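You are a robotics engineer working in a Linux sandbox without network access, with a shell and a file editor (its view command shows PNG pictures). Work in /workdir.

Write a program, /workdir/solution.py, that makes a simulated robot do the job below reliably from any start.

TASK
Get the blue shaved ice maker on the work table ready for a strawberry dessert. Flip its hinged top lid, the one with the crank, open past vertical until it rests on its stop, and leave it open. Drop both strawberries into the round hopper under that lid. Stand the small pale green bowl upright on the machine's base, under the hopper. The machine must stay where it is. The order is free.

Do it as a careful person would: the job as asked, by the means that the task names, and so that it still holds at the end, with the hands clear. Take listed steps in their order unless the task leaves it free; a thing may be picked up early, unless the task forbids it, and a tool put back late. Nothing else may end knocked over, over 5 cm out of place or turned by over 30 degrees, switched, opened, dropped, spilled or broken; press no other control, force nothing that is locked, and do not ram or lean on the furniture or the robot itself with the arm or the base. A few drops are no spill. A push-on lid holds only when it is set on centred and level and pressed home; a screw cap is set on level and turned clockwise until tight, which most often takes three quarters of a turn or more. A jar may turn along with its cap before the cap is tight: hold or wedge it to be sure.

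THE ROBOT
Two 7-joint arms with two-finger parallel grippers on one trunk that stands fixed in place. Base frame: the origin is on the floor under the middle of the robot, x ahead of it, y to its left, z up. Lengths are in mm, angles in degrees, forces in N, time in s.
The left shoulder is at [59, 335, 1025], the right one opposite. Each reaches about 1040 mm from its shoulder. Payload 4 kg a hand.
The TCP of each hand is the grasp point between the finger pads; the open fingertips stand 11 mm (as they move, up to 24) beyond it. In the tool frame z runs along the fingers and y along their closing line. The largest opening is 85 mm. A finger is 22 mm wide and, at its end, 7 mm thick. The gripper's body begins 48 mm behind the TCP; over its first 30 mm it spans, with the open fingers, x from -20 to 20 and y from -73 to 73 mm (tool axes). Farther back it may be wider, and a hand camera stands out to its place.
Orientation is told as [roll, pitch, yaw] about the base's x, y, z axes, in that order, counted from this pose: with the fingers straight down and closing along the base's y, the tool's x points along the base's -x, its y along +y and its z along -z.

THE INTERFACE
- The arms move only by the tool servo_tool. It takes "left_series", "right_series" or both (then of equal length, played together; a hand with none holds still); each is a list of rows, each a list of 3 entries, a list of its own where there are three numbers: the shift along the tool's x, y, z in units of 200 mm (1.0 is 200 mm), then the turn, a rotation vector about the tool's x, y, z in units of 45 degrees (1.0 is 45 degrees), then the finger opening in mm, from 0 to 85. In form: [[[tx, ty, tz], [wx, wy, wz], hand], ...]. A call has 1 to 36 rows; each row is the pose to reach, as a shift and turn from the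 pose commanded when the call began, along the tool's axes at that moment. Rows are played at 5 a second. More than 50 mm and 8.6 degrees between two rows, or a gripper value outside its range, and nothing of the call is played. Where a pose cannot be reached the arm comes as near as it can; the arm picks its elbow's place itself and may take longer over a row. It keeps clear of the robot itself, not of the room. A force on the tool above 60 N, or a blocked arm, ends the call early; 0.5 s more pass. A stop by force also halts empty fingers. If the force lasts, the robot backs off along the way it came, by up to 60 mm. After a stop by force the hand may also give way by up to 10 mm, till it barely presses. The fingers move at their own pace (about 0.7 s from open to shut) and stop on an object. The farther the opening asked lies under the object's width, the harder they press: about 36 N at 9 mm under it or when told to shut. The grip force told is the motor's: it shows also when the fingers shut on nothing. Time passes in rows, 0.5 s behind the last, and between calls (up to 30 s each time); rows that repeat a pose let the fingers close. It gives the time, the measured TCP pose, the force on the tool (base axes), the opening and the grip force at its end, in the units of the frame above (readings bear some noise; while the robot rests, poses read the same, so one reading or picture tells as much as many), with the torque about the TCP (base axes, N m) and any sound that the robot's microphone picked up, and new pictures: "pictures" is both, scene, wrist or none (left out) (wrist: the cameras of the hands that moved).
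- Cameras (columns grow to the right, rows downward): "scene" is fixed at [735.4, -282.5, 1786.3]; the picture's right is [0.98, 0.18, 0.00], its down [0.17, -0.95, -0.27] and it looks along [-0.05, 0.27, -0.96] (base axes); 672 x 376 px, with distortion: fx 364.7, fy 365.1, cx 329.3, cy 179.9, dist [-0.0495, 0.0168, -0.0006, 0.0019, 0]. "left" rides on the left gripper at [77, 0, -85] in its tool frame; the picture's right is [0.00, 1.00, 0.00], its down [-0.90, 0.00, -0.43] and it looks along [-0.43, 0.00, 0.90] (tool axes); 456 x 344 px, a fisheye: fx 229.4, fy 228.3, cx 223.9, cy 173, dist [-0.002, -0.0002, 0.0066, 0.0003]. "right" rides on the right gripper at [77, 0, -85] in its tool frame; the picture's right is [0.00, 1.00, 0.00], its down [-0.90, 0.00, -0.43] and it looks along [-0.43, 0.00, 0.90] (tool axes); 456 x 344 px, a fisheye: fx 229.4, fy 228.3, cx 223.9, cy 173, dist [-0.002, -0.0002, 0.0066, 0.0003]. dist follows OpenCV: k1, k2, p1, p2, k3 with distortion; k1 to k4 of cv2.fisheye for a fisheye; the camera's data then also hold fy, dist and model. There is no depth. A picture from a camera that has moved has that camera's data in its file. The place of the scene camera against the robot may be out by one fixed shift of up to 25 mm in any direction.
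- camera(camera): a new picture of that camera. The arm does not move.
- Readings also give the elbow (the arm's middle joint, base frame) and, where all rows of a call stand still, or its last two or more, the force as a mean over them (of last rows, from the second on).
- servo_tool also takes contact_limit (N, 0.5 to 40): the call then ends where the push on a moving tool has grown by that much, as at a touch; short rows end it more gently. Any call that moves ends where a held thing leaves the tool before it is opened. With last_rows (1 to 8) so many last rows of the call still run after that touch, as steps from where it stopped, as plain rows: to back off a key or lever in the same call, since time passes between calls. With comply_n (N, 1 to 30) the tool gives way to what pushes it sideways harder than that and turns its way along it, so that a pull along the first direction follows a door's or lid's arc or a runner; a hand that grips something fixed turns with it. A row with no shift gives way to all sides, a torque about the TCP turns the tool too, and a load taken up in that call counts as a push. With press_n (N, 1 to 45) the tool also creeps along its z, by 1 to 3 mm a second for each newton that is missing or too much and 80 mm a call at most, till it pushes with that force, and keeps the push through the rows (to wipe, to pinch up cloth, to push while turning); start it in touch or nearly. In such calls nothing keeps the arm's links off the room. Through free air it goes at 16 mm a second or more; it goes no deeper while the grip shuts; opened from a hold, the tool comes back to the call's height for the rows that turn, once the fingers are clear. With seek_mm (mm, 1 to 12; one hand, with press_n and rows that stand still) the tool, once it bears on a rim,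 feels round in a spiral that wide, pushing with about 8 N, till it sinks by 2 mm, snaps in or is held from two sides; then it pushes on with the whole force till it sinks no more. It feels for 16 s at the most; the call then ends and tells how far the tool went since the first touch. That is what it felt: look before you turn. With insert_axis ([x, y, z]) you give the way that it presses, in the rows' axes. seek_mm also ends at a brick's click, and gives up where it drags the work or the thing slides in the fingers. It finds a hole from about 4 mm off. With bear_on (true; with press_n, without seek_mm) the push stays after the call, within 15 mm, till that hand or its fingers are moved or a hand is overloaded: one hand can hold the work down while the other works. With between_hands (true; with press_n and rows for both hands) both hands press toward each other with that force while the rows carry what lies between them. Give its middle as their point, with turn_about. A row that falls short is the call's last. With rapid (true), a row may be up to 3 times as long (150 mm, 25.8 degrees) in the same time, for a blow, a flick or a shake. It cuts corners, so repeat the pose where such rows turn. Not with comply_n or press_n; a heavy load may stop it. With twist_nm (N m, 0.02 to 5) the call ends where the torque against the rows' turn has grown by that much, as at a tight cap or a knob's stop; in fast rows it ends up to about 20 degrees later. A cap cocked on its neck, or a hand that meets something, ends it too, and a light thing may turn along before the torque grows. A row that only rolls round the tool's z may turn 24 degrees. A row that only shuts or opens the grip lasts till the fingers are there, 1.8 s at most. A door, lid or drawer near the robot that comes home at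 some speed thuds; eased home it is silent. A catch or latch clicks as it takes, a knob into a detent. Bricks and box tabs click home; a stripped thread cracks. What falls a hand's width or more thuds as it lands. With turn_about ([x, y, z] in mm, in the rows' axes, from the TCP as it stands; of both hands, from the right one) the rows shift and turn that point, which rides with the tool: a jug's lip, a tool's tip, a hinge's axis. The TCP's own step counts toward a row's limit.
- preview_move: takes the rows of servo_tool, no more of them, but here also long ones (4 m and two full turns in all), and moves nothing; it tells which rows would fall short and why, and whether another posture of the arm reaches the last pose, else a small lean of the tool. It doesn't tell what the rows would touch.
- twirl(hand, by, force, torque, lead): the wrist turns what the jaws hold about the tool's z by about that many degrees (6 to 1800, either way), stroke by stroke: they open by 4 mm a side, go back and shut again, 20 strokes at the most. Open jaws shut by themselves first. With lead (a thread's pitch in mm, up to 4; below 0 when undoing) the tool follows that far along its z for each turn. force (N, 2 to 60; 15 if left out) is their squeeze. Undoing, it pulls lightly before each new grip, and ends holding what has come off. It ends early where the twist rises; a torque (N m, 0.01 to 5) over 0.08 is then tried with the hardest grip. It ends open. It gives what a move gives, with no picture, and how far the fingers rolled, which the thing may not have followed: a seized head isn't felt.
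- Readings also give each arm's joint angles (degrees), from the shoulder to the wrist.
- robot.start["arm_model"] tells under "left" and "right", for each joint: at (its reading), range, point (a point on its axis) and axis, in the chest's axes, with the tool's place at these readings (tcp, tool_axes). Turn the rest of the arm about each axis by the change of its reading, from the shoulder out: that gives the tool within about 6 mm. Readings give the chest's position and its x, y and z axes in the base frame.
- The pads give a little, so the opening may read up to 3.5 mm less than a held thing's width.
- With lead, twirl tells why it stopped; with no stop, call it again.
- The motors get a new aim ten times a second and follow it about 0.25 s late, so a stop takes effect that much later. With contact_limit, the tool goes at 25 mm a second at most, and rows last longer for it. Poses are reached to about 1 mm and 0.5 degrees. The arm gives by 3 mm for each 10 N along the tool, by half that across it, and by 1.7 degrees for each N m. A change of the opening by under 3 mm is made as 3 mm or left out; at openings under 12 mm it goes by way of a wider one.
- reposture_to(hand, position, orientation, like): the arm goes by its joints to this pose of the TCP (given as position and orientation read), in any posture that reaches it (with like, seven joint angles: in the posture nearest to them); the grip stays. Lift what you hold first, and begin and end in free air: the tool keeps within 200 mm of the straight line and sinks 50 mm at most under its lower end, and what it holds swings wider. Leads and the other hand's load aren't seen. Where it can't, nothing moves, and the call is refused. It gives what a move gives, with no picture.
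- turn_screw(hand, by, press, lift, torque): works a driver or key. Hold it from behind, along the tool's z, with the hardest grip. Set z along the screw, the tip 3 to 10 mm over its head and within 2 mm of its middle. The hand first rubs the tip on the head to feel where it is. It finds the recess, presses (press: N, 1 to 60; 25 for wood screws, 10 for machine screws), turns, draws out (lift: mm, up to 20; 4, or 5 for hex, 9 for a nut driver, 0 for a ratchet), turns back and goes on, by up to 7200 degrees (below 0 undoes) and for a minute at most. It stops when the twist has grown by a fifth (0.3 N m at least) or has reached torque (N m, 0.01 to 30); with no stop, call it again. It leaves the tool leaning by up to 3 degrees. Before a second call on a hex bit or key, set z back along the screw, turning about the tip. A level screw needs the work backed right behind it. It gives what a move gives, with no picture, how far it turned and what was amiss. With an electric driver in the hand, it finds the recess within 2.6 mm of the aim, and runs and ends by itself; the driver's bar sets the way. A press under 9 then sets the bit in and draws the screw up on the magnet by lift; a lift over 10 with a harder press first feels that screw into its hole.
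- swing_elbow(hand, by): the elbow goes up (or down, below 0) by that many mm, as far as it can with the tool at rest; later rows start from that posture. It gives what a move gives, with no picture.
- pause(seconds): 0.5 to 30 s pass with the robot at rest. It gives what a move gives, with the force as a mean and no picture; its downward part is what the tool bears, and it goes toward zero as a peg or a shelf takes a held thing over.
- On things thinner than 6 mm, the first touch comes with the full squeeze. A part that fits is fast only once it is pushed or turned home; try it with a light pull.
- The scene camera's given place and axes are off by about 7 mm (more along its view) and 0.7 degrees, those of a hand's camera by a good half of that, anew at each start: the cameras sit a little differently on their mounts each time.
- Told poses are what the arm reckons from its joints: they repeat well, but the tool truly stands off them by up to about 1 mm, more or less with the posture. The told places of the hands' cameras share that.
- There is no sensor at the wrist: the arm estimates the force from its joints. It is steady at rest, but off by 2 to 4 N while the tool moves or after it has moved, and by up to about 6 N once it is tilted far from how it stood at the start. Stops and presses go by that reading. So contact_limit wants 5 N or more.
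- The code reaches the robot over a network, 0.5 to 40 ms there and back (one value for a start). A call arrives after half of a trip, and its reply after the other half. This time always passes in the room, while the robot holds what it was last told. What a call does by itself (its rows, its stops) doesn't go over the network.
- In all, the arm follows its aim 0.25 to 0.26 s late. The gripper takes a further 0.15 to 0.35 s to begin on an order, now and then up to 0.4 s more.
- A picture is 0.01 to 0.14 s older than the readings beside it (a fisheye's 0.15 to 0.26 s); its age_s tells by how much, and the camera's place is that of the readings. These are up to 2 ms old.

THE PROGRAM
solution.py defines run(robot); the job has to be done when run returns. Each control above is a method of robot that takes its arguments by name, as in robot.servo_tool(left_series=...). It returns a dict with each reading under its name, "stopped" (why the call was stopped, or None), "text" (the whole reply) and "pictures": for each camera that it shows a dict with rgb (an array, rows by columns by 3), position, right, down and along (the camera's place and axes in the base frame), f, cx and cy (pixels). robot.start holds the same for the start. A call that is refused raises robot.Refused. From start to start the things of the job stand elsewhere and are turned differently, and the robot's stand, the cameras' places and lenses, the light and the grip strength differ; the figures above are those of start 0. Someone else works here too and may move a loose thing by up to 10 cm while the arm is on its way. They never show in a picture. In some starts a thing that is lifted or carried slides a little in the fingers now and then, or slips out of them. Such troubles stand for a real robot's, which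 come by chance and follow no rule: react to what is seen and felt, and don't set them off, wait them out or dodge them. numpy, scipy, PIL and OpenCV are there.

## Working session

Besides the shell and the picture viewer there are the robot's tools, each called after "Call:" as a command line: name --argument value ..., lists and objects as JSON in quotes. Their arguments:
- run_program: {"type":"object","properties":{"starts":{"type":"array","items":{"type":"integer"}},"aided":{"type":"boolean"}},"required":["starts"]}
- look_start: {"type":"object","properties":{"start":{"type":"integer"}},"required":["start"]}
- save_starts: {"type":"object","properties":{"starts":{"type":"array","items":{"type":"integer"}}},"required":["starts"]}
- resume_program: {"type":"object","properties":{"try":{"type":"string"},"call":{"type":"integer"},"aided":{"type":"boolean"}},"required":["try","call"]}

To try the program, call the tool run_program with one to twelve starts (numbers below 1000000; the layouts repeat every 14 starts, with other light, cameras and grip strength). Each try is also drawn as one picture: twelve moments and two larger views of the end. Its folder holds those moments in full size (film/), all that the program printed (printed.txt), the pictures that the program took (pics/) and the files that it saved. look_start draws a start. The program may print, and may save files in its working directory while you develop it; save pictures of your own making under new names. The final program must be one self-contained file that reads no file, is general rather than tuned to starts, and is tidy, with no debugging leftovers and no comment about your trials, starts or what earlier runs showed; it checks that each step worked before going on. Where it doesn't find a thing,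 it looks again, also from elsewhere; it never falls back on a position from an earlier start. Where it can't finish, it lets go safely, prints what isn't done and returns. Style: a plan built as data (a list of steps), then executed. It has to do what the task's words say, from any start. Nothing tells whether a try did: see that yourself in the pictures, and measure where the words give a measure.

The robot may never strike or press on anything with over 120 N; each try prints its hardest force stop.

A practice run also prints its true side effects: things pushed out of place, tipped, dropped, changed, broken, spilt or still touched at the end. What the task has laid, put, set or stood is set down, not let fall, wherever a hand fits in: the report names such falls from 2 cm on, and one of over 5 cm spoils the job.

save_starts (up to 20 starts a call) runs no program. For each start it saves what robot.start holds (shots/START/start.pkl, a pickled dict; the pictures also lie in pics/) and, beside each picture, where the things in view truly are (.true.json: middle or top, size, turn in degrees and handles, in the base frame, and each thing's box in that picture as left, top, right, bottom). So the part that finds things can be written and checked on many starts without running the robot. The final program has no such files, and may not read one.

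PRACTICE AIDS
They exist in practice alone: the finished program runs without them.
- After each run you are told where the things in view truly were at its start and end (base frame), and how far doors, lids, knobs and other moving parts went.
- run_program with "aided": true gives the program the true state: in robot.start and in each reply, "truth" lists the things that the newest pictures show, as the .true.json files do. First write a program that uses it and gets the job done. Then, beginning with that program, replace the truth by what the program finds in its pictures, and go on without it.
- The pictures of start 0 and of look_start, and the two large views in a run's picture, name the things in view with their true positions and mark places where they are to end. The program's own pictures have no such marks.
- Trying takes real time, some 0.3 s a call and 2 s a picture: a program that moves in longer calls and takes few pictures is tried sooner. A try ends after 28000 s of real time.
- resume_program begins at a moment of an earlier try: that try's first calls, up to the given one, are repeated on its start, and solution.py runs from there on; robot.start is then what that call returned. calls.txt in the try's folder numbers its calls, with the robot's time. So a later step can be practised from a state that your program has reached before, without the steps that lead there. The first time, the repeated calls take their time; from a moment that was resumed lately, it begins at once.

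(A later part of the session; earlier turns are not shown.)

View /workdir/pics/all0.png

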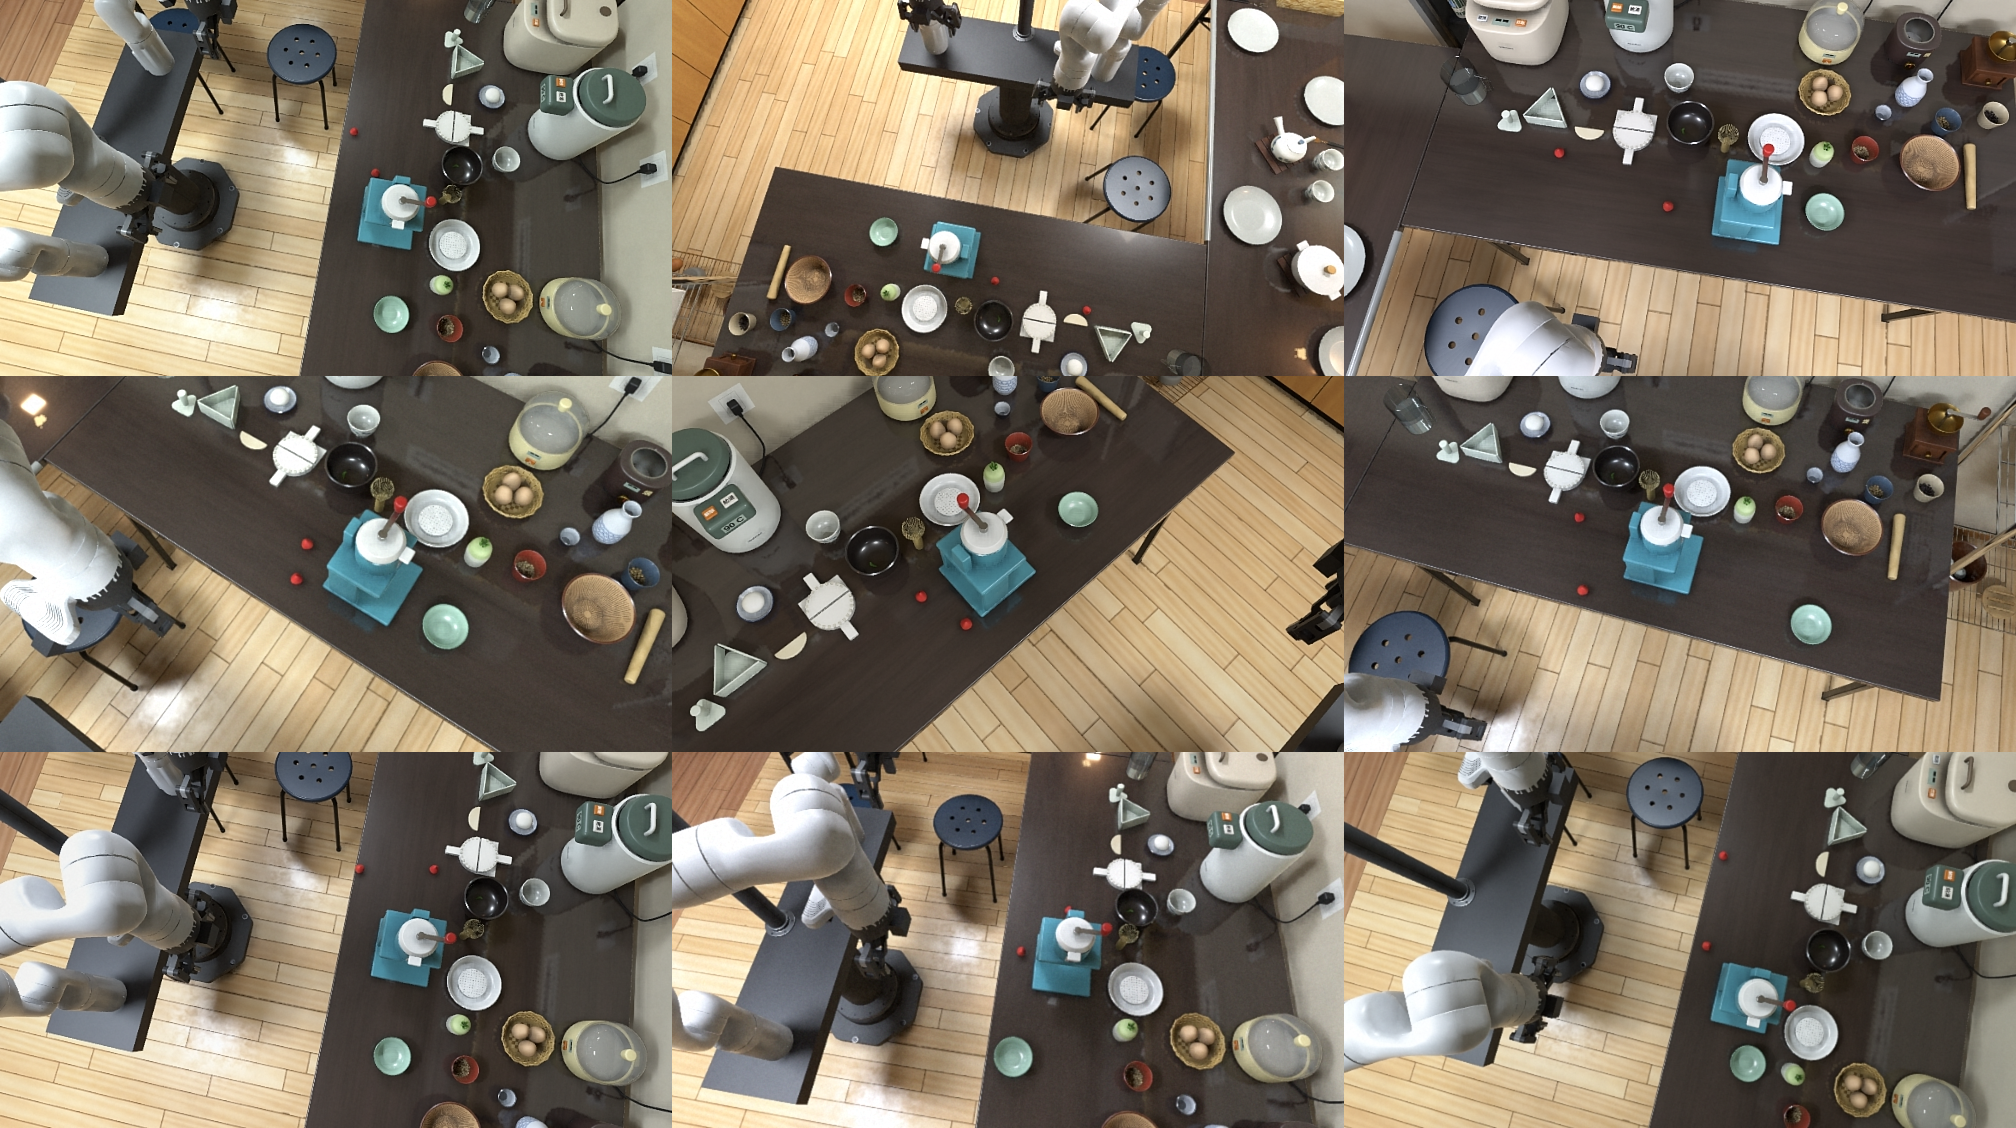

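View /workdir/pics/all1.png

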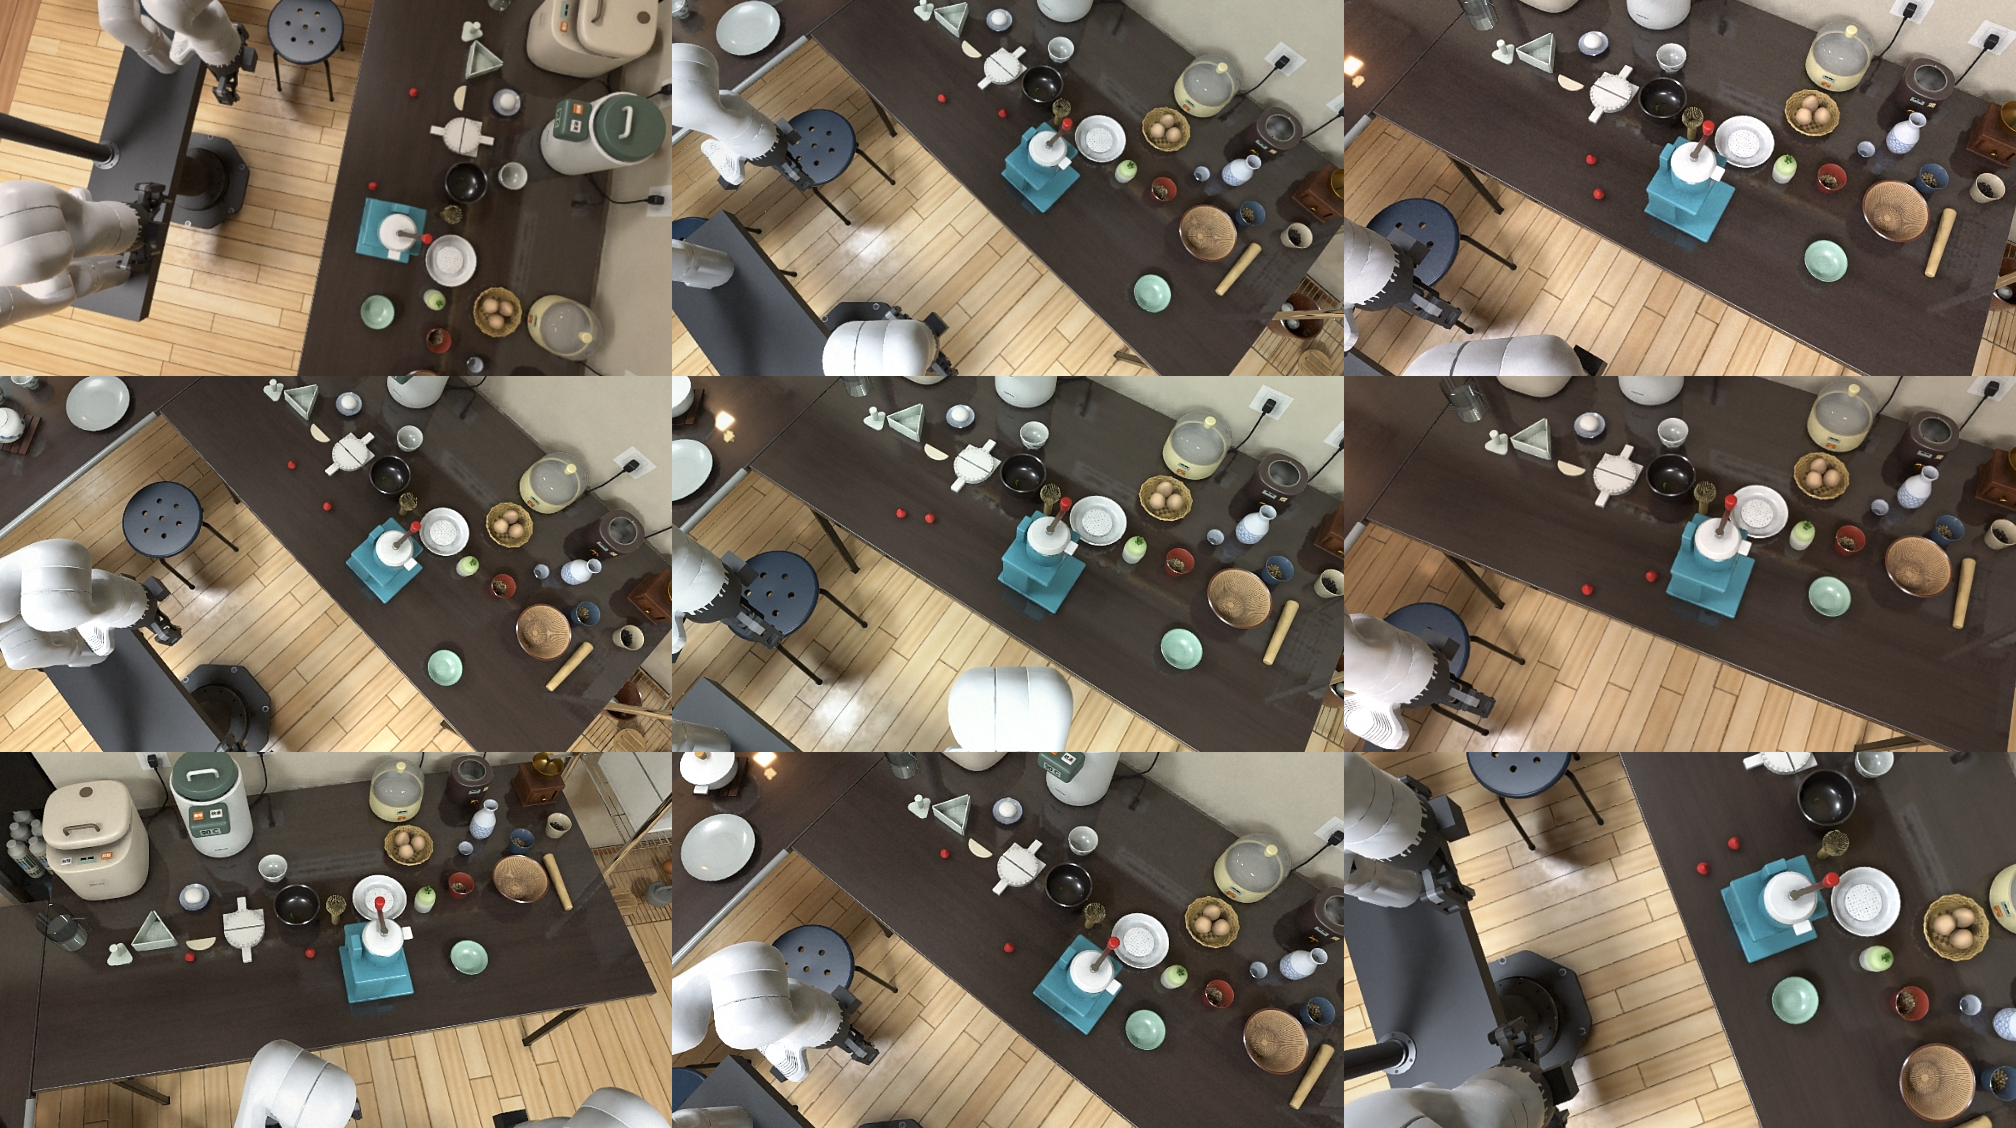

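```bash
cd /workdir; cat > lib0.py <<'E'
import numpy as np, pickle
from scipy.spatial.transform import Rotation as Rot
R0=np.diag([-1.,1.,-1.])
def rot(rpy): return Rot.from_euler('xyz',rpy,degrees=True).as_matrix()@R0
def rpy(R): return Rot.from_matrix(R@R0).as_euler('xyz',degrees=True)
def unit(v):
    v=np.asarray(v,float); return v/np.linalg.norm(v)
def frame(z,xhint):
    z=unit(z); x=np.asarray(xhint,float); x=unit(x-z*(x@z)); return np.c_[x,np.cross(z,x),z]
class Arm:
    def __init__(s,robot,side):
        s.r=robot; s.side=side; s.gap=85.; s.upd(robot.start)
    def upd(s,d):
        s.d=d; s.p=np.array(d[s.side+'_position'],float); s.R=rot(d[s.side+'_orientation'])
    def rows(s,poses,step=40,turn=7.5):
        rows=[]; p,R=s.p,s.R
        for (q,Q) in poses:
            q=np.asarray(q,float)
            w=Rot.from_matrix(R.T@Q).as_rotvec()
            n=max(1,int(np.ceil(max(np.linalg.norm(q-p)/step,np.degrees(np.linalg.norm(w))/turn))))
            for i in range(1,n+1):
                rows.append((p+(q-p)*i/n,R@Rot.from_rotvec(w*i/n).as_matrix()))
            p,R=q,Q
        return rows
    def enc(s,rows,gap):
        return [[(s.R.T@(p-s.p)/200).tolist(),(np.degrees(Rot.from_matrix(s.R.T@R).as_rotvec())/45).tolist(),float(gap)] for p,R in rows]
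    def go(s,*poses,gap=None,step=40,turn=7.5,hold=0,**kw):
        if gap is not None: s.gap=gap
        rows=s.rows(poses,step,turn); rows+= [rows[-1]]*hold
        pics=kw.pop('pictures','none')
        while rows:
            part,rows=rows[:36],rows[36:]
            d=s.r.servo_tool(**{s.side+'_series':s.enc(part,s.gap)},pictures='none' if rows else pics,**kw)
            s.upd(d)
            if d['stopped']: print('STOPPED',d['stopped']); break
        print(s.side,'at',s.p,d[s.side+'_orientation'],'err',np.round(np.linalg.norm(s.p-poses[-1][0]),1),'F',d[s.side+'_force'],'gap',d[s.side+'_finger_gap'],'J',d[s.side+'_joint angles'],'elb',d[s.side+'_elbow'])
        return d
E
cat > ex1.py <<'E'
def campose(cam,target,up):
    # tool pose that puts the camera at cam looking at target, picture up toward `up`
    al=unit(np.array(target,float)-cam); u=np.array(up,float); u=unit(u-al*(u@al))
    dn=-u; rt=np.cross(dn,al)
    C=np.c_[rt,dn,al]
    Ct=np.c_[[0,1,0],unit([-0.9027,0,-0.4302]),unit([-0.4302,0,0.9027])]
    R=C@Ct.T
    return np.array(cam,float)-R@np.array([77,0,-85.]),R
def run(robot):
    A=Arm(robot,'right'); L=Arm(robot,'left')
    M=np.array([830.,-50,0])
    out=[]
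    def shot(arm,cam,tgt,up):
        p,R=campose(M+cam,M+tgt,up)
        d=arm.go((p,R),hold=2,pictures='wrist')
        out.append(d['pictures'][arm.side])
        return d
    d=shot(A,np.array([-60,0,1200.]),[0,0,850],[-1,0,0]); print(d['text'])
    shot(A,np.array([-20,-150,1120.]),[0,0,880],[-1,0,0])
    shot(A,np.array([-80,-230,1020.]),[0,0,840],[-1,-1,0])
    shot(A,np.array([-20,-280,950.]),[0,0,820],[0,0,1])
    shot(A,np.array([-0,-270,880.]),[0,0,800],[0,0,1])
    shot(A,np.array([-200,-200,900.]),[0,0,820],[0,0,1])
    shot(A,np.array([-270,-30,900.]),[0,0,820],[0,0,1])
    shot(A,np.array([-220,-10,1000.]),[0,0,900],[0,0,1])
    pickle.dump(out,open('ex1.pkl','wb'))
E
cat lib0.py ex1.py > solution.py
```

```text
(no output)
```

```bash
cd /workdir; cat > ex1.py <<'E'
def campose(cam,target,up):
    al=unit(np.array(target,float)-cam); u=np.array(up,float); u=unit(u-al*(u@al))
    dn=-u; rt=np.cross(dn,al)
    C=np.c_[rt,dn,al]
    Ct=np.c_[[0,1,0],unit([-0.9027,0,-0.4302]),unit([-0.4302,0,0.9027])]
    R=C@Ct.T
    return np.array(cam,float)-R@np.array([77,0,-85.]),R
def run(robot):
    A=Arm(robot,'right'); L=Arm(robot,'left')
    M=np.array([780.,0,0])
    out=[]
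    def shot(arm,cam,tgt,up):
        p,R=campose(M+cam,M+tgt,up)
        d=arm.go((p,R),hold=2,pictures='wrist')
        out.append(d['pictures'][arm.side])
        return d
    A.go(([450,-300,1130],rot([0,0,-90])),([520,-300,1100],rot([0,0,-179])))
    d=shot(A,np.array([-60,-20,1180.]),[0,0,850],[1,0,0]); print(d['text'])
    shot(A,np.array([-40,-130,1100.]),[0,0,880],[0,0,1])
    shot(A,np.array([-60,-210,1020.]),[0,0,840],[0,0,1])
    shot(A,np.array([-20,-250,950.]),[0,0,820],[0,0,1])
    shot(A,np.array([-20,-260,900.]),[0,0,830],[0,0,1])
    shot(A,np.array([-190,-190,900.]),[0,0,820],[0,0,1])
    shot(A,np.array([-250,-50,900.]),[0,0,830],[0,0,1])
    shot(A,np.array([-200,-30,1000.]),[0,0,900],[0,0,1])
    pickle.dump(out,open('ex1.pkl','wb'))
E
cat lib0.py ex1.py > solution.py
```

```text
(no output)
```

Call:
run_program --starts '[3]' --aided true

```text
start 3: the program ran to its end; ended at 21 s after 9 calls; force stops 0; side effects: none; picture: runs/003_start3/film.png
truly, at the start (base frame, mm): ice hopper lid middle [780.0, -3.0, 920.0], turned to -0.0 degrees (shut 0.0, open 95.0); strawberry middle [766.0, 169.0, 725.0], turned 142.0 degrees; strawberry middle [683.0, 141.0, 725.0], turned 91.0 degrees; small side bowl middle [757.0, -188.0, 731.0], turned 117.0 degrees; shaved ice stand top [780.0, -20.0, 722.0], turned 0.0 degrees
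truly, at the end (base frame, mm): ice hopper lid middle [780.0, -3.0, 920.0], turned to -0.0 degrees (shut 0.0, open 95.0); strawberry middle [766.0, 169.0, 725.0], turned 142.0 degrees; ice hopper top [780.0, 0.0, 853.0], turned 0.0 degrees; strawberry middle [683.0, 141.0, 725.0], turned 91.0 degrees; small side bowl middle [757.0, -188.0, 731.0], turned 117.0 degrees; shaved ice stand top [780.0, -20.0, 722.0], turned 0.0 degrees; shaved ice maker middle [780.0, 0.0, 810.0], turned 0.0 degrees; shaved ice crank middle [823.0, 0.0, 955.0], turned to -0.0 degrees (shut 0.0, open 360.0); radish piece middle [950.0, -170.0, 755.0], turned -90.0 degrees; china radish grater middle [980.0, -50.0, 723.0], turned -90.0 degrees; bamboo tea whisk middle [940.0, 80.0, 762.0], turned -90.0 degrees; sesame cup middle [980.0, -280.0, 733.0], turned -90.0 degrees; ridged grinding bowl middle [960.0, -440.0, 741.0], turned -90.0 degrees; matcha bowl middle [970.0, 180.0, 746.0], turned -90.0 degrees
truly, parts that move: ice hopper lid turns from 0 (shut) to 95 (open) degrees: -0 at the start, -0 to -0 on the way, -0 at the end; shaved ice crank turns from 0 (shut) to 360 (open) degrees: -0 at the start, -0 to -0 on the way, -0 at the end
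right at [ 519.8 -300.1 1100.1] [0.0, -0.2, -179.4] err 0.2 F [0.6, 1.5, 0.9] gap 85.1 J [22.5, 21.4, 29.6, 72.0, -10.4, 89.3, 6.2] elb [207.0, -276.0, 1415.1]
right at [ 705.6  -11.6 1066.6] [-4.1, 35.9, 177.9] err 2.2 F [0.0, 1.7, -1.9] gap 85.1 J [48.6, 37.1, 31.2, 64.8, -6.1, 48.3, -26.5] elb [233.9, -142.1, 1358.1]
time: 8.4
left_position: [421.7, 183.3, 1153.9]
left_orientation: [0.0, 0.0, 0.0]
left_force: [-0.1, -0.4, 0.7]
left_mean force: [-0.09, -0.47, 0.71]
left_wrist_torque: [0.16, 0.1, 0.07]
left_finger_gap: 85.1
left_grip_force: 0.1
left_joint angles: [9.1, 11.4, -16.6, 74.4, 3.2, 94.7, 154.8]
left_elbow: [140.8, 323.0, 1438.0]
right_position: [705.6, -11.6, 1066.6]
right_orientation: [-4.1, 35.9, 177.9]
right_force: [0.0, 1.7, -1.9]
right_mean force: [0.0, 1.71, -1.39]
right_wrist_torque: [-0.41, -0.13, 0.04]
right_finger_gap: 85.1
right_grip_force: 0.0
right_joint angles: [48.6, 37.1, 31.2, 64.8, -6.1, 48.3, -26.5]
right_elbow: [233.9, -142.1, 1358.1]
right joints allow a turn about the tool's z of: [170.0, -230.0]
chest position: [0.1, -0.1, 1024.9]
chest axes: [[1.0, 0.0, 0.0], [0.0, 1.0, 0.0], [0.0, 0.0, 1.0]]
right at [ 748.1 -102.2  989. ] [0.2, 57.2, -106.7] err 0.9 F [0.7, -0.6, -0.9] gap 85.1 J [-24.1, 63.1, -57.5, 62.6, -6.3, 47.4, 76.2] elb [396.9, -489.9, 1220.0]
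right at [ 737.8 -148.5  924.8] [-0.9, 76.2, -107.1] err 0.3 F [2.4, -0.3, -3.1] gap 85.1 J [-36.6, 83.7, -70.5, 68.8, -9.7, 43.2, 98.0] elb [388.9, -586.9, 1077.1]
right at [ 766.3 -167.5  870. ] [-2.6, 87.8, -97.1] err 0.5 F [1.0, -0.8, 1.1] gap 85.1 J [-23.2, 100.0, -76.1, 28.0, -8.0, 80.2, 105.0] elb [438.1, -503.1, 958.0]
right at [ 766.1 -162.7  840.6] [178.9, 79.5, 84.2] err 1.6 F [1.5, -1.5, 0.6] gap 85.1 J [-10.9, 110.1, -82.9, 1.1, -14.9, 98.4, 109.3] elb [447.8, -416.0, 886.0]
right at [ 674.1 -128.   836.7] [-179.9, 80.8, 50.9] err 17.3 F [2.8, 1.7, -1.5] gap 85.1 J [-50.0, 126.2, -84.6, 97.5, -44.3, 9.2, 170.7] elb [272.0, -600.2, 781.7]
right at [ 673.4 -127.2  837.1] [180.0, 80.8, 50.7] err 107.6 F [3.0, 1.7, -1.9] gap 85.1 J [-49.9, 126.1, -84.4, 97.6, -46.1, 9.3, 172.4] elb [272.9, -600.0, 782.0]
right at [ 674.2 -126.6  837.9] [-179.9, 80.8, 50.8] err 138.0 F [2.6, 1.4, -2.1] gap 85.1 J [-49.7, 126.0, -84.6, 97.6, -46.1, 9.1, 172.4] elb [273.9, -599.9, 782.1]
```

```bash
cd /workdir; ls runs/003_start3 runs/003_start3/pics; cat runs/003_start3/calls.txt | cut -c1-200; cat > mont.py <<'E'
import sys
from PIL import Image
out,cols,sc=sys.argv[1],int(sys.argv[2]),float(sys.argv[3]); fs=sys.argv[4:]
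ims=[Image.open(f).convert('RGB') for f in fs]
ims=[i.resize((int(i.width*sc),int(i.height*sc)),Image.BICUBIC) for i in ims]
w=max(i.width for i in ims);h=max(i.height for i in ims)
W=Image.new('RGB',(w*cols,h*((len(ims)+cols-1)//cols)))
for k,i in enumerate(ims): W.paste(i,(w*(k%cols),h*(k//cols)))
W.save(out)
E
python3 mont.py pics/m.png 3 1.45 $(ls runs/003_start3/pics/*right.png | sed -n 1,7p | tail -6)
```

```text
runs/003_start3:
calls.txt
ex1.pkl
film
film.png
pics
printed.txt
solution.py

runs/003_start3/pics:
000_left.json
000_left.png
000_right.json
000_right.png
000_scene.json
000_scene.png
003_right.json
003_right.png
004_right.json
004_right.png
006_right.json
006_right.png
007_right.json
007_right.png
008_right.json
008_right.png
009_right.json
009_right.png
011_right.json
011_right.png
012_right.json
012_right.png
1 5.5 s servo_tool
2 8.4 s servo_tool
3 11.6 s servo_tool
4 13.1 s servo_tool
5 14.8 s servo_tool
6 16.5 s servo_tool
7 19.5 s servo_tool
8 20.2 s servo_tool
9 21.0 s servo_tool
```

View /workdir/pics/m.png

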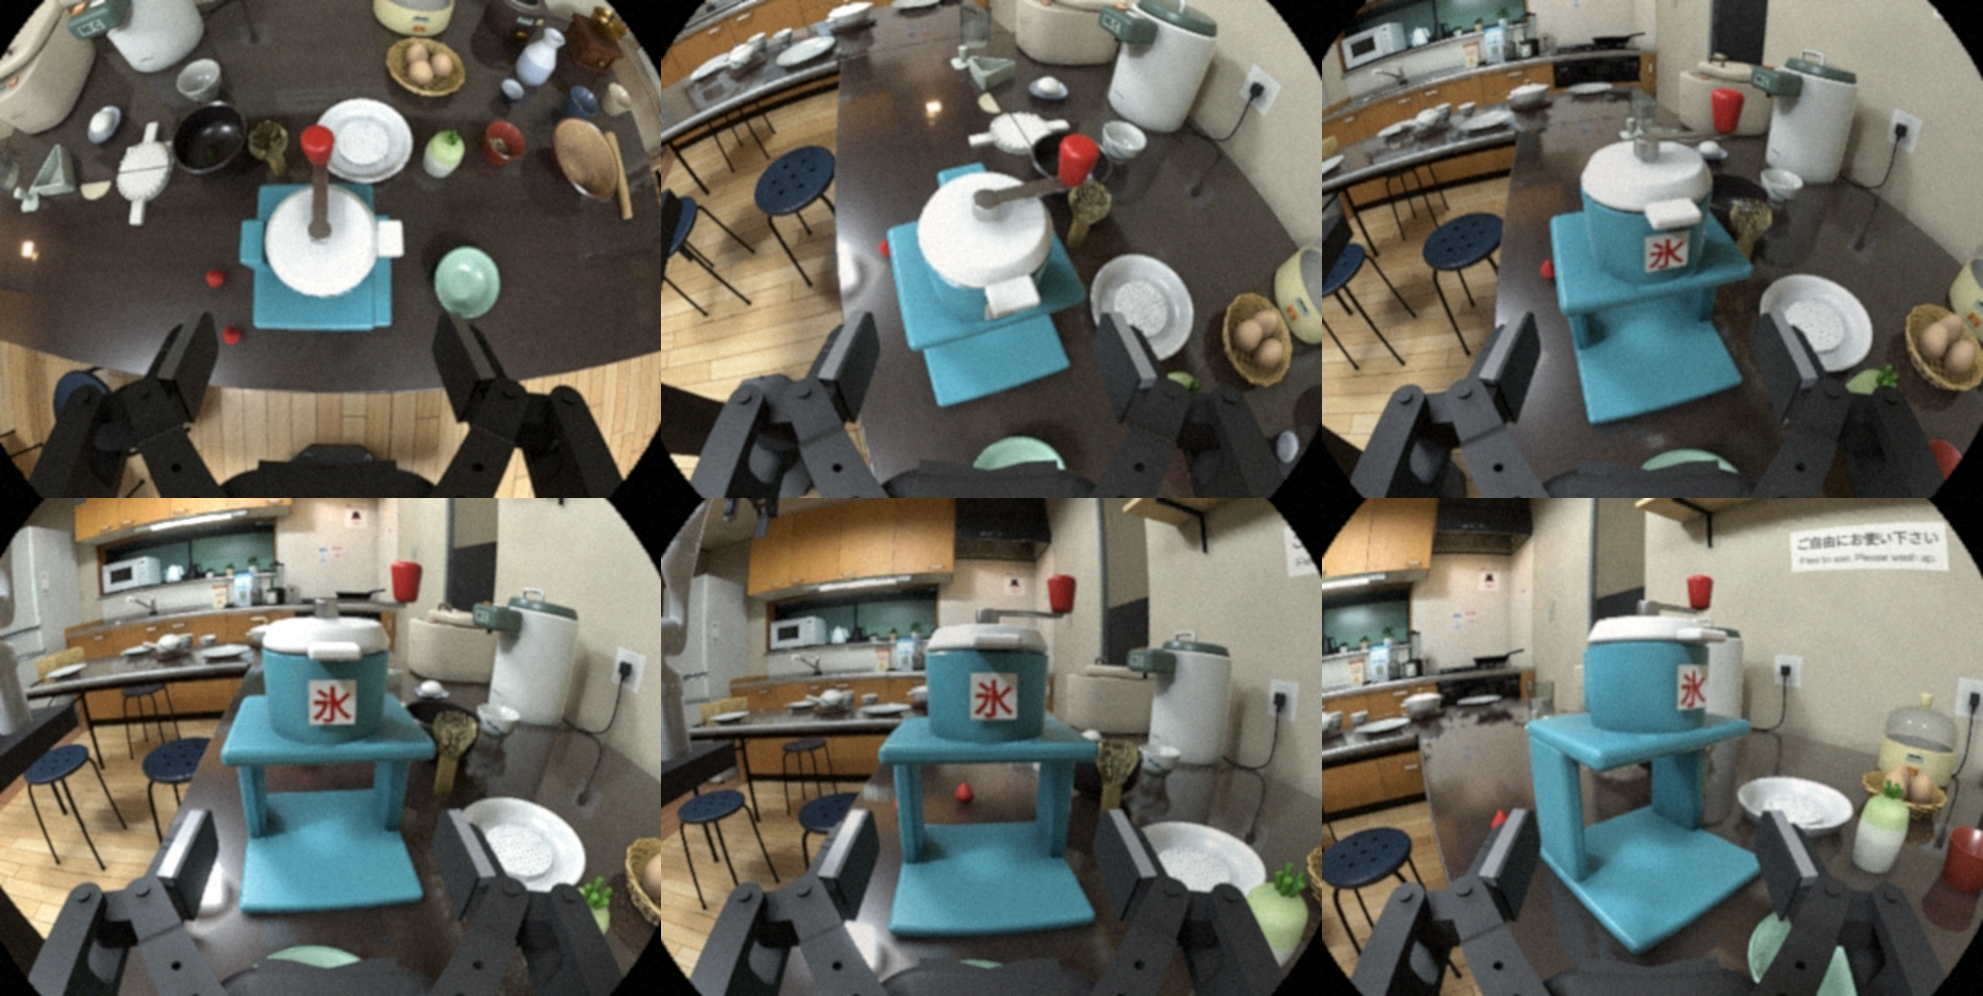

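```bash
cd /workdir; cat > geo.py <<'E'
import numpy as np, cv2, json, pickle
from PIL import Image
def load(path):
    c=json.load(open(path.replace('.png','.json'))); c['rgb']=np.array(Image.open(path).convert('RGB'))
    for k in ['position','right','down','along','dist']: c[k]=np.array(c[k],float)
    return c
def project(c,P):
    P=np.atleast_2d(np.asarray(P,float)); q=(P-c['position'])@np.c_[c['right'],c['down'],c['along']]
    k=c['dist']
    if c['model']=='fisheye':
        r=np.hypot(q[:,0],q[:,1])+1e-9; t=np.arctan2(r,q[:,2]); td=t*(1+k[0]*t**2+k[1]*t**4+k[2]*t**6+k[3]*t**8)
        x,y=q[:,0]/r*td,q[:,1]/r*td
    else:
        a,b=q[:,0]/q[:,2],q[:,1]/q[:,2]; r2=a*a+b*b; g=1+k[0]*r2+k[1]*r2**2+k[4]*r2**3
        x=a*g+2*k[2]*a*b+k[3]*(r2+2*a*a); y=b*g+k[2]*(r2+2*b*b)+2*k[3]*a*b
    return np.c_[c['cx']+c['f']*x,c['cy']+c['fy']*y]
def rays(c,uv):
    uv=np.atleast_2d(np.asarray(uv,float)); x=(uv[:,0]-c['cx'])/c['f']; y=(uv[:,1]-c['cy'])/c['fy']; k=c['dist']
    if c['model']=='fisheye':
        td=np.hypot(x,y)+1e-9; t=td.copy()
        for _ in range(8): t=td/(1+k[0]*t**2+k[1]*t**4+k[2]*t**6+k[3]*t**8)
        q=np.c_[x/td*np.sin(t),y/td*np.sin(t),np.cos(t)]
    else:
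        a,b=x.copy(),y.copy()
        for _ in range(8):
            r2=a*a+b*b; g=1+k[0]*r2+k[1]*r2**2+k[4]*r2**3
            a,b=(x-2*k[2]*a*b-k[3]*(r2+2*a*a))/g,(y-k[2]*(r2+2*b*b)-2*k[3]*a*b)/g
        q=np.c_[a,b,np.ones_like(a)]; q/=np.linalg.norm(q,axis=1)[:,None]
    return q@np.array([c['right'],c['down'],c['along']])
def onz(c,uv,z):
    r=rays(c,uv); return c['position']+r*((z-c['position'][2])/r[:,2])[:,None]
def tri(obs):
    A=np.zeros((3,3));b=np.zeros(3)
    for c,uv in obs:
        r=rays(c,uv)[0]; M=np.eye(3)-np.outer(r,r); A+=M; b+=M@c['position']
    P=np.linalg.solve(A,b)
    return P,[float(np.round(np.linalg.norm(project(c,P)[0]-uv),1)) for c,uv in obs]
E
cat > t.py <<'E'
from geo import *
fs=['003','004','006','007','008','009']
C=[load(f'runs/003_start3/pics/{f}_right.png') for f in fs]
def o(k,x,y): return (C[k],((x-661*(k%3)+.5)/1.45-.5,(y-498*(k//3)+.5)/1.45-.5))
M=np.array([780,0,0])
for n,obs in {
 'base FL top':[o(0,391,324),o(1,938,400),o(2,1592,412),o(3,243,903),o(4,891,922),o(5,1636,942)],
 'base FR top':[o(1,1067,366),o(2,1740,379),o(3,420,898),o(4,1093,918)],
 'deck FL top':[o(0,374,328),o(1,912,345),o(2,1561,298),o(3,223,754),o(4,881,744),o(5,1599,752)],
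 'deck FR top':[o(0,372,186),o(1,1083,300),o(2,1751,263),o(3,433,745),o(4,1096,742),o(5,1748,720)],
 'deck BL top':[o(0,254,326),o(1,889,232),o(2,1553,217),o(3,245,698),o(5,1529,718)],
 'post L front bottom inner':[o(3,266,835),o(4,921,857),o(5,1588,873)],
 'post R front bottom inner':[o(3,386,828),o(4,1051,853),o(5,1688,829)],
 'knob':[o(0,317,143),o(1,1077,160),o(2,1727,111),o(3,406,582),o(4,1061,594),o(5,1700,592)],
 'label':[o(2,1666,252),o(3,332,702),o(4,994,696),o(5,1693,687)],
 'tab front':[o(0,403,238),o(1,1015,309),o(2,1675,219),o(3,334,652),o(4,994,638)],
 }.items():
    P,e=tri(obs); print(n,np.round(P-M,1),e)
E
python3 t.py; ls runs/003_start3/pics/*true* 2>/dev/null
```

```text
base FL top [-76.8 -80.  721.3] [1.6, 1.5, 2.6, 2.3, 0.6, 1.1]
base FR top [ 76.3 -83.6 714.8] [0.7, 1.3, 1.4, 0.7]
deck FL top [-75.4 -47.  846.7] [2.0, 0.9, 4.0, 3.1, 1.5, 1.8]
deck FR top [ 72.3 -49.3 846.8] [0.9, 2.4, 2.6, 1.9, 0.9, 1.3]
deck BL top [-75.6  71.  845.8] [2.6, 2.5, 1.0, 1.0, 2.5]
post L front bottom inner [-60.6   5.8 721.8] [1.4, 1.5, 0.4]
post R front bottom inner [ 65.7  10.3 718.1] [1.1, 1.0, 0.3]
knob [ 61.3   1.2 958.7] [0.8, 0.4, 1.1, 0.3, 1.3, 0.3]
label [ 6.000e-01 -4.820e+01  8.783e+02] [0.5, 0.5, 0.5, 0.5]
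tab front [ -1.4 -65.9 915.2] [0.7, 0.7, 1.0, 1.5, 0.3]
```

```bash
cd /workdir; cat > wire.py <<'E'
from geo import *
def box(x0,x1,y0,y1,z0,z1):
    L=[]
    for z in (z0,z1): L.append([[x0,y0,z],[x1,y0,z],[x1,y1,z],[x0,y1,z],[x0,y0,z]])
    for x in (x0,x1):
        for y in (y0,y1): L.append([[x,y,z0],[x,y,z1]])
    return L
def circ(x,y,z,r): 
    a=np.linspace(0,2*np.pi,40); return [np.c_[x+r*np.cos(a),y+r*np.sin(a),z+0*a]]
def model():
    return box(-75,75,-85,75,710,722)+box(-75,75,-50,70,835,847)+box(-75,-61,10,70,722,835)+box(61,75,10,70,722,835)+circ(0,0,847,48)+circ(0,0,912,48)+circ(0,0,926,46)+box(-15,15,-68,-46,913,921)+box(-18,18,48,68,847,914)
def draw(c,lines,M,crop,sc=4,col=(255,255,0)):
    x0,y0,w,h=crop
    im=cv2.resize(c['rgb'][y0:y0+h,x0:x0+w],None,fx=sc,fy=sc,interpolation=cv2.INTER_CUBIC)
    for l in lines:
        l=np.array(l,float); P=np.concatenate([np.linspace(a,b,8) for a,b in zip(l[:-1],l[1:])])
        uv=(project(c,P+M)-[x0,y0]+.5)*sc-.5
        cv2.polylines(im,[np.round(uv*16).astype(np.int32)],False,col,1,cv2.LINE_AA,4)
    return im
if __name__=='__main__':
    M=np.array([780,0,0])
    ims=[draw(load(f'runs/003_start3/pics/{f}_right.png'),model(),M,cr,3.5) for f,cr in [('003',(130,60,190,250)),('008',(130,60,190,250)),('009',(125,65,190,250))]]
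    Image.fromarray(np.concatenate(ims,1)).save('pics/m.png')
E
python3 wire.py
```

```text
(no output)
```

View /workdir/pics/m.png

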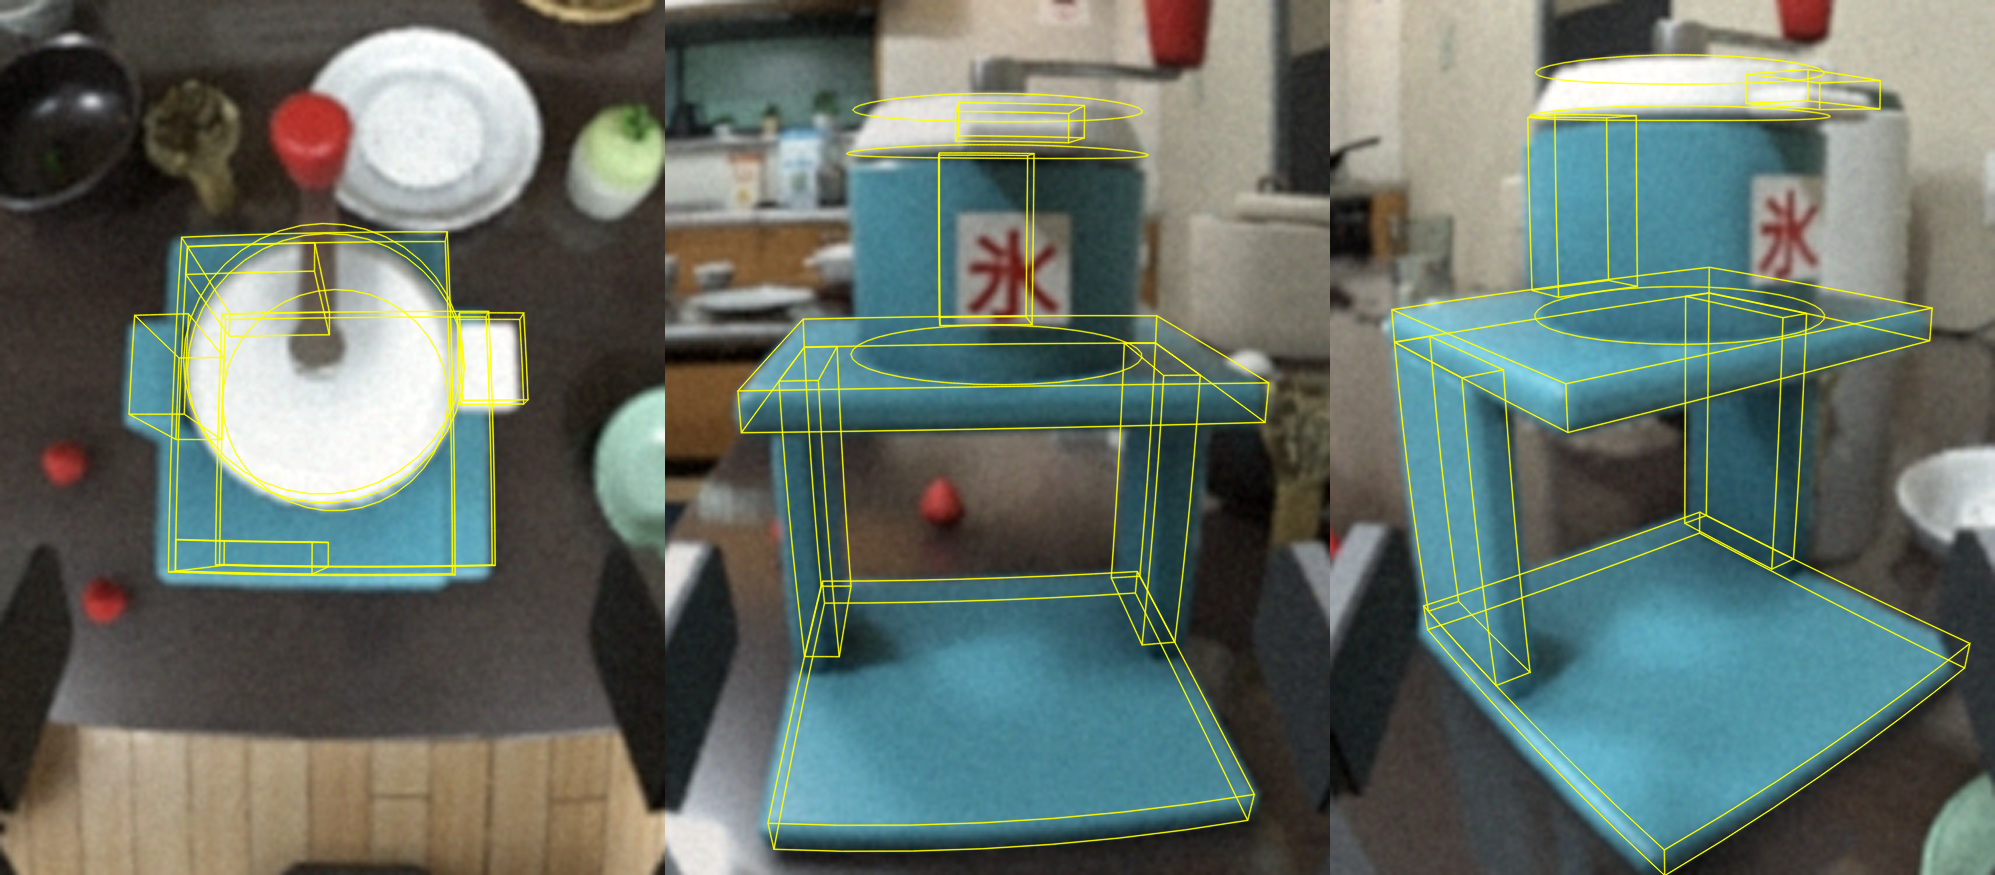

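```bash
cd /workdir; cat > kin.py <<'E'
import numpy as np
from scipy.spatial.transform import Rotation as Rot
def spin(axis,ang):
    x,y,z=axis; K=np.array([[0,-z,y],[z,0,-x],[-y,x,0]])
    return np.eye(3)+np.sin(ang)*K+(1-np.cos(ang))*K@K
class Chain:
    def __init__(s,start,side):
        m=start['arm_model'][side]; C=np.array(start['chest axes']).T; o=np.array(start['chest position'])
        s.q0=np.radians(m['at']); s.lim=np.radians(m['range'])
        s.pt=np.array(m['point'])@C.T+o; s.ax=np.array(m['axis'])@C.T; s.ax/=np.linalg.norm(s.ax,axis=1)[:,None]
        s.tcp=C@np.array(m['tcp'])+o; s.R=C@np.array(m['tool_axes']).T
    def fk(s,q):
        R=np.eye(3); t=np.zeros(3); P=[];A=[]
        for i in range(7):
            p=R@s.pt[i]+t; a=R@s.ax[i]; P.append(p);A.append(a)
            S=spin(a,q[i]-s.q0[i]); R=S@R; t=S@(t-p)+p
        return R@s.tcp+t,R@s.R,np.array(P),np.array(A)
    def ik(s,p,R,q,lift=1.0,n=80):
        q=np.array(q,float)
        for it in range(n):
            t,T,P,A=s.fk(q)
            e=np.r_[(p-t)/300,Rot.from_matrix(R@T.T).as_rotvec()]
            J=np.r_[np.cross(A,t-P).T/300,A.T]
            Ji=J.T@np.linalg.inv(J@J.T+1e-3*np.eye(6))
            g=np.zeros(7); g[:3]=np.cross(A[:3],P[3]-P[:3])[:,2]/420*lift
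            over=np.maximum(np.abs(q-s.lim.mean(1))-(np.ptp(s.lim,axis=1)/2-0.4),0)
            g-=2*over*np.sign(q-s.lim.mean(1))
            dq=Ji@e+((g-Ji@(J@g))*0.5 if it<n-10 else 0)
            q=np.clip(q+dq*min(1,0.3/(np.abs(dq).max()+1e-9)),s.lim[:,0]+.05,s.lim[:,1]-.05)
        t,T,P,A=s.fk(q)
        return q,np.linalg.norm(p-t)+300*Rot.from_matrix(R@T.T).magnitude(),P
E
cat > t.py <<'E'
import pickle,time
from kin import *; from lib0 import *
np.set_printoptions(precision=0,suppress=True,linewidth=200)
d=pickle.load(open('shots/3/start.pkl','rb'))
C=Chain(d,'right'); L=Chain(d,'left')
print(np.linalg.norm(np.diff(C.pt,axis=0),axis=1))
print(C.fk(np.radians([-23.2, 100.0, -76.1, 28.0, -8.0, 80.2, 105.0]))[0], [766.3,-167.5,870.])
def sols(C,p,R):
    out=[]
    for j5 in (-90,0,90):
      for j6 in (50,-50):
        for j7 in (-90,90):
            q,e,P=C.ik(np.array(p,float),R,np.radians([0,50,0,70,j5,j6,j7]))
            if e<2 and not any(np.abs(q-o).max()<.5 for o in out): out.append(q); print('   ',np.degrees(q),P[3],round(e,1))
for M in ([780,0,0],[880,-100,0]):
    M=np.array(M,float)
    print('lid0');sols(C,M+[-10,-63,917],frame([1,0,0],[0,-1,0]))
    print('lid90');sols(C,M+[-10,58,1035],frame([1,0,0],[0,0,1]))
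    u=np.array([-.57,-.82,0]);print('bowl');sols(C,M+[0,-20,765]+50*u,frame(-u+[0,0,-1],[.82,-.57,0]))
    print('drop');sols(L,M+[-10,0,935],frame([1,0,-.5],[0,0,1]))
E
time python3 t.py
```

```text
[129. 210. 210. 209. 106. 167.]
[ 766. -167.  870.] [766.3, -167.5, 870.0]
lid0
    [  75.  114.  101.   99. -168.   23.  -37.] [170.  36. 849.] 0.0
    [ 35.  63.   1.  97. -36. -73. -80.] [ 373. -121. 1213.] 0.0
    [ 35.  63.   1.  97. 144.  73. 100.] [ 373. -121. 1213.] 0.0
    [ 76. 109.  94.  99.  -0. -22. 161.] [170.  52. 885.] 0.0
lid90
    [  12.   96.  -99.   81. -172.   92.  -82.] [ 472. -253.  987.] 1.4
    [  80.   88.   92.   84. -154.    5.   66.] [ 147.   82. 1030.] 0.0
    [ 45.  55.   2.  82. -53. -60.  32.] [ 308.  -90. 1266.] 0.0
    [ 80.  86.  88.  84. -10.  -4. -76.] [ 147.   81. 1048.] 0.0
    [  45.   55.    2.   82.  127.   60. -148.] [ 308.  -90. 1266.] 0.0
    [ 79.  80.  80.  84. 122.  10. 159.] [ 151.   76. 1090.] 0.0
bowl
    [ 10.  62.   2.  78. -82.  32.  26.] [ 426. -272. 1224.] 0.0
    [  10.   62.    3.   78.   97.  -33. -154.] [ 426. -268. 1224.] 0.0
    [ -13.   72.  -46.   77. -155.  -13.  128.] [ 446. -430. 1159.] 0.0
    [ -3.  65. -24.  77. -52.  17.  11.] [ 439. -358. 1207.] 0.0
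    [ -9.  68. -35.  77. 161. -12. 165.] [ 443. -397. 1186.] 0.0
drop
    [  19.  114. -143.   84. -169.   98.  -46.] [430. 219. 857.] 0.0
    [  67.   62.   57.   86. -153.    2.   98.] [ 215.   -9. 1220.] 0.0
    [ 38.  50.   2.  85. -71. -34.  48.] [ 316.  134. 1296.] 0.0
    [ 67.  62.  57.  86.  25.  -2. -79.] [ 216.   -8. 1221.] 0.0
    [  38.   50.    2.   85.  109.   34. -132.] [ 316.  135. 1296.] 0.0
    [ 66.  60.  54.  86. 153.   2. 154.] [ 220.   -2. 1229.] 0.0
    [ 65.  60.  53.  86. -32.  -3. -20.] [ 221.   -1. 1230.] 0.0
lid0
    [ 19.  66.   2.  87. -21. -64. -82.] [ 424. -208. 1197.] 0.0
    [ 22.  66.   7.  87. 158.  63.  94.] [ 418. -188. 1196.] 0.0
    [ 56. 109.  99.  89.  -6. -30. 165.] [290.  -8. 881.] 0.0
lid90
    [  64.   92.   97.   79. -161.   16.   68.] [ 258.   41. 1008.] 0.0
    [ 31.  57.   2.  78. -40. -51.  26.] [ 366. -154. 1255.] 0.0
    [  30.   57.   -0.   77.  141.   52. -153.] [ 369. -160. 1255.] 0.0
    [ 57.  69.  58.  79. 140.  26. 162.] [ 280.   -2. 1171.] 0.0
bowl
    [ -0.  72.   2.  50. -59.  46.   5.] [ 461. -336. 1152.] 0.0
    [   6.   73.   19.   50.  104.  -53. -172.] [ 461. -294. 1146.] 0.0
    [ -18.   83.  -56.   49. -158.  -36.  146.] [ 455. -463. 1084.] 0.0
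    [-10.  75. -27.  49. 157. -37. 169.] [ 459. -407. 1135.] 0.0
drop
    [  33.  102. -154.   42. -160.   72.  -48.] [414. 119. 937.] 0.0
    [  40.   68.    4.   43. -112.  -34.   92.] [ 362.   83. 1183.] 0.0
    [ 40.  68.   3.  42.  69.  35. -88.] [ 363.   84. 1183.] 0.0
real	0m3.396s
user	0m3.090s
sys	0m0.186s
```

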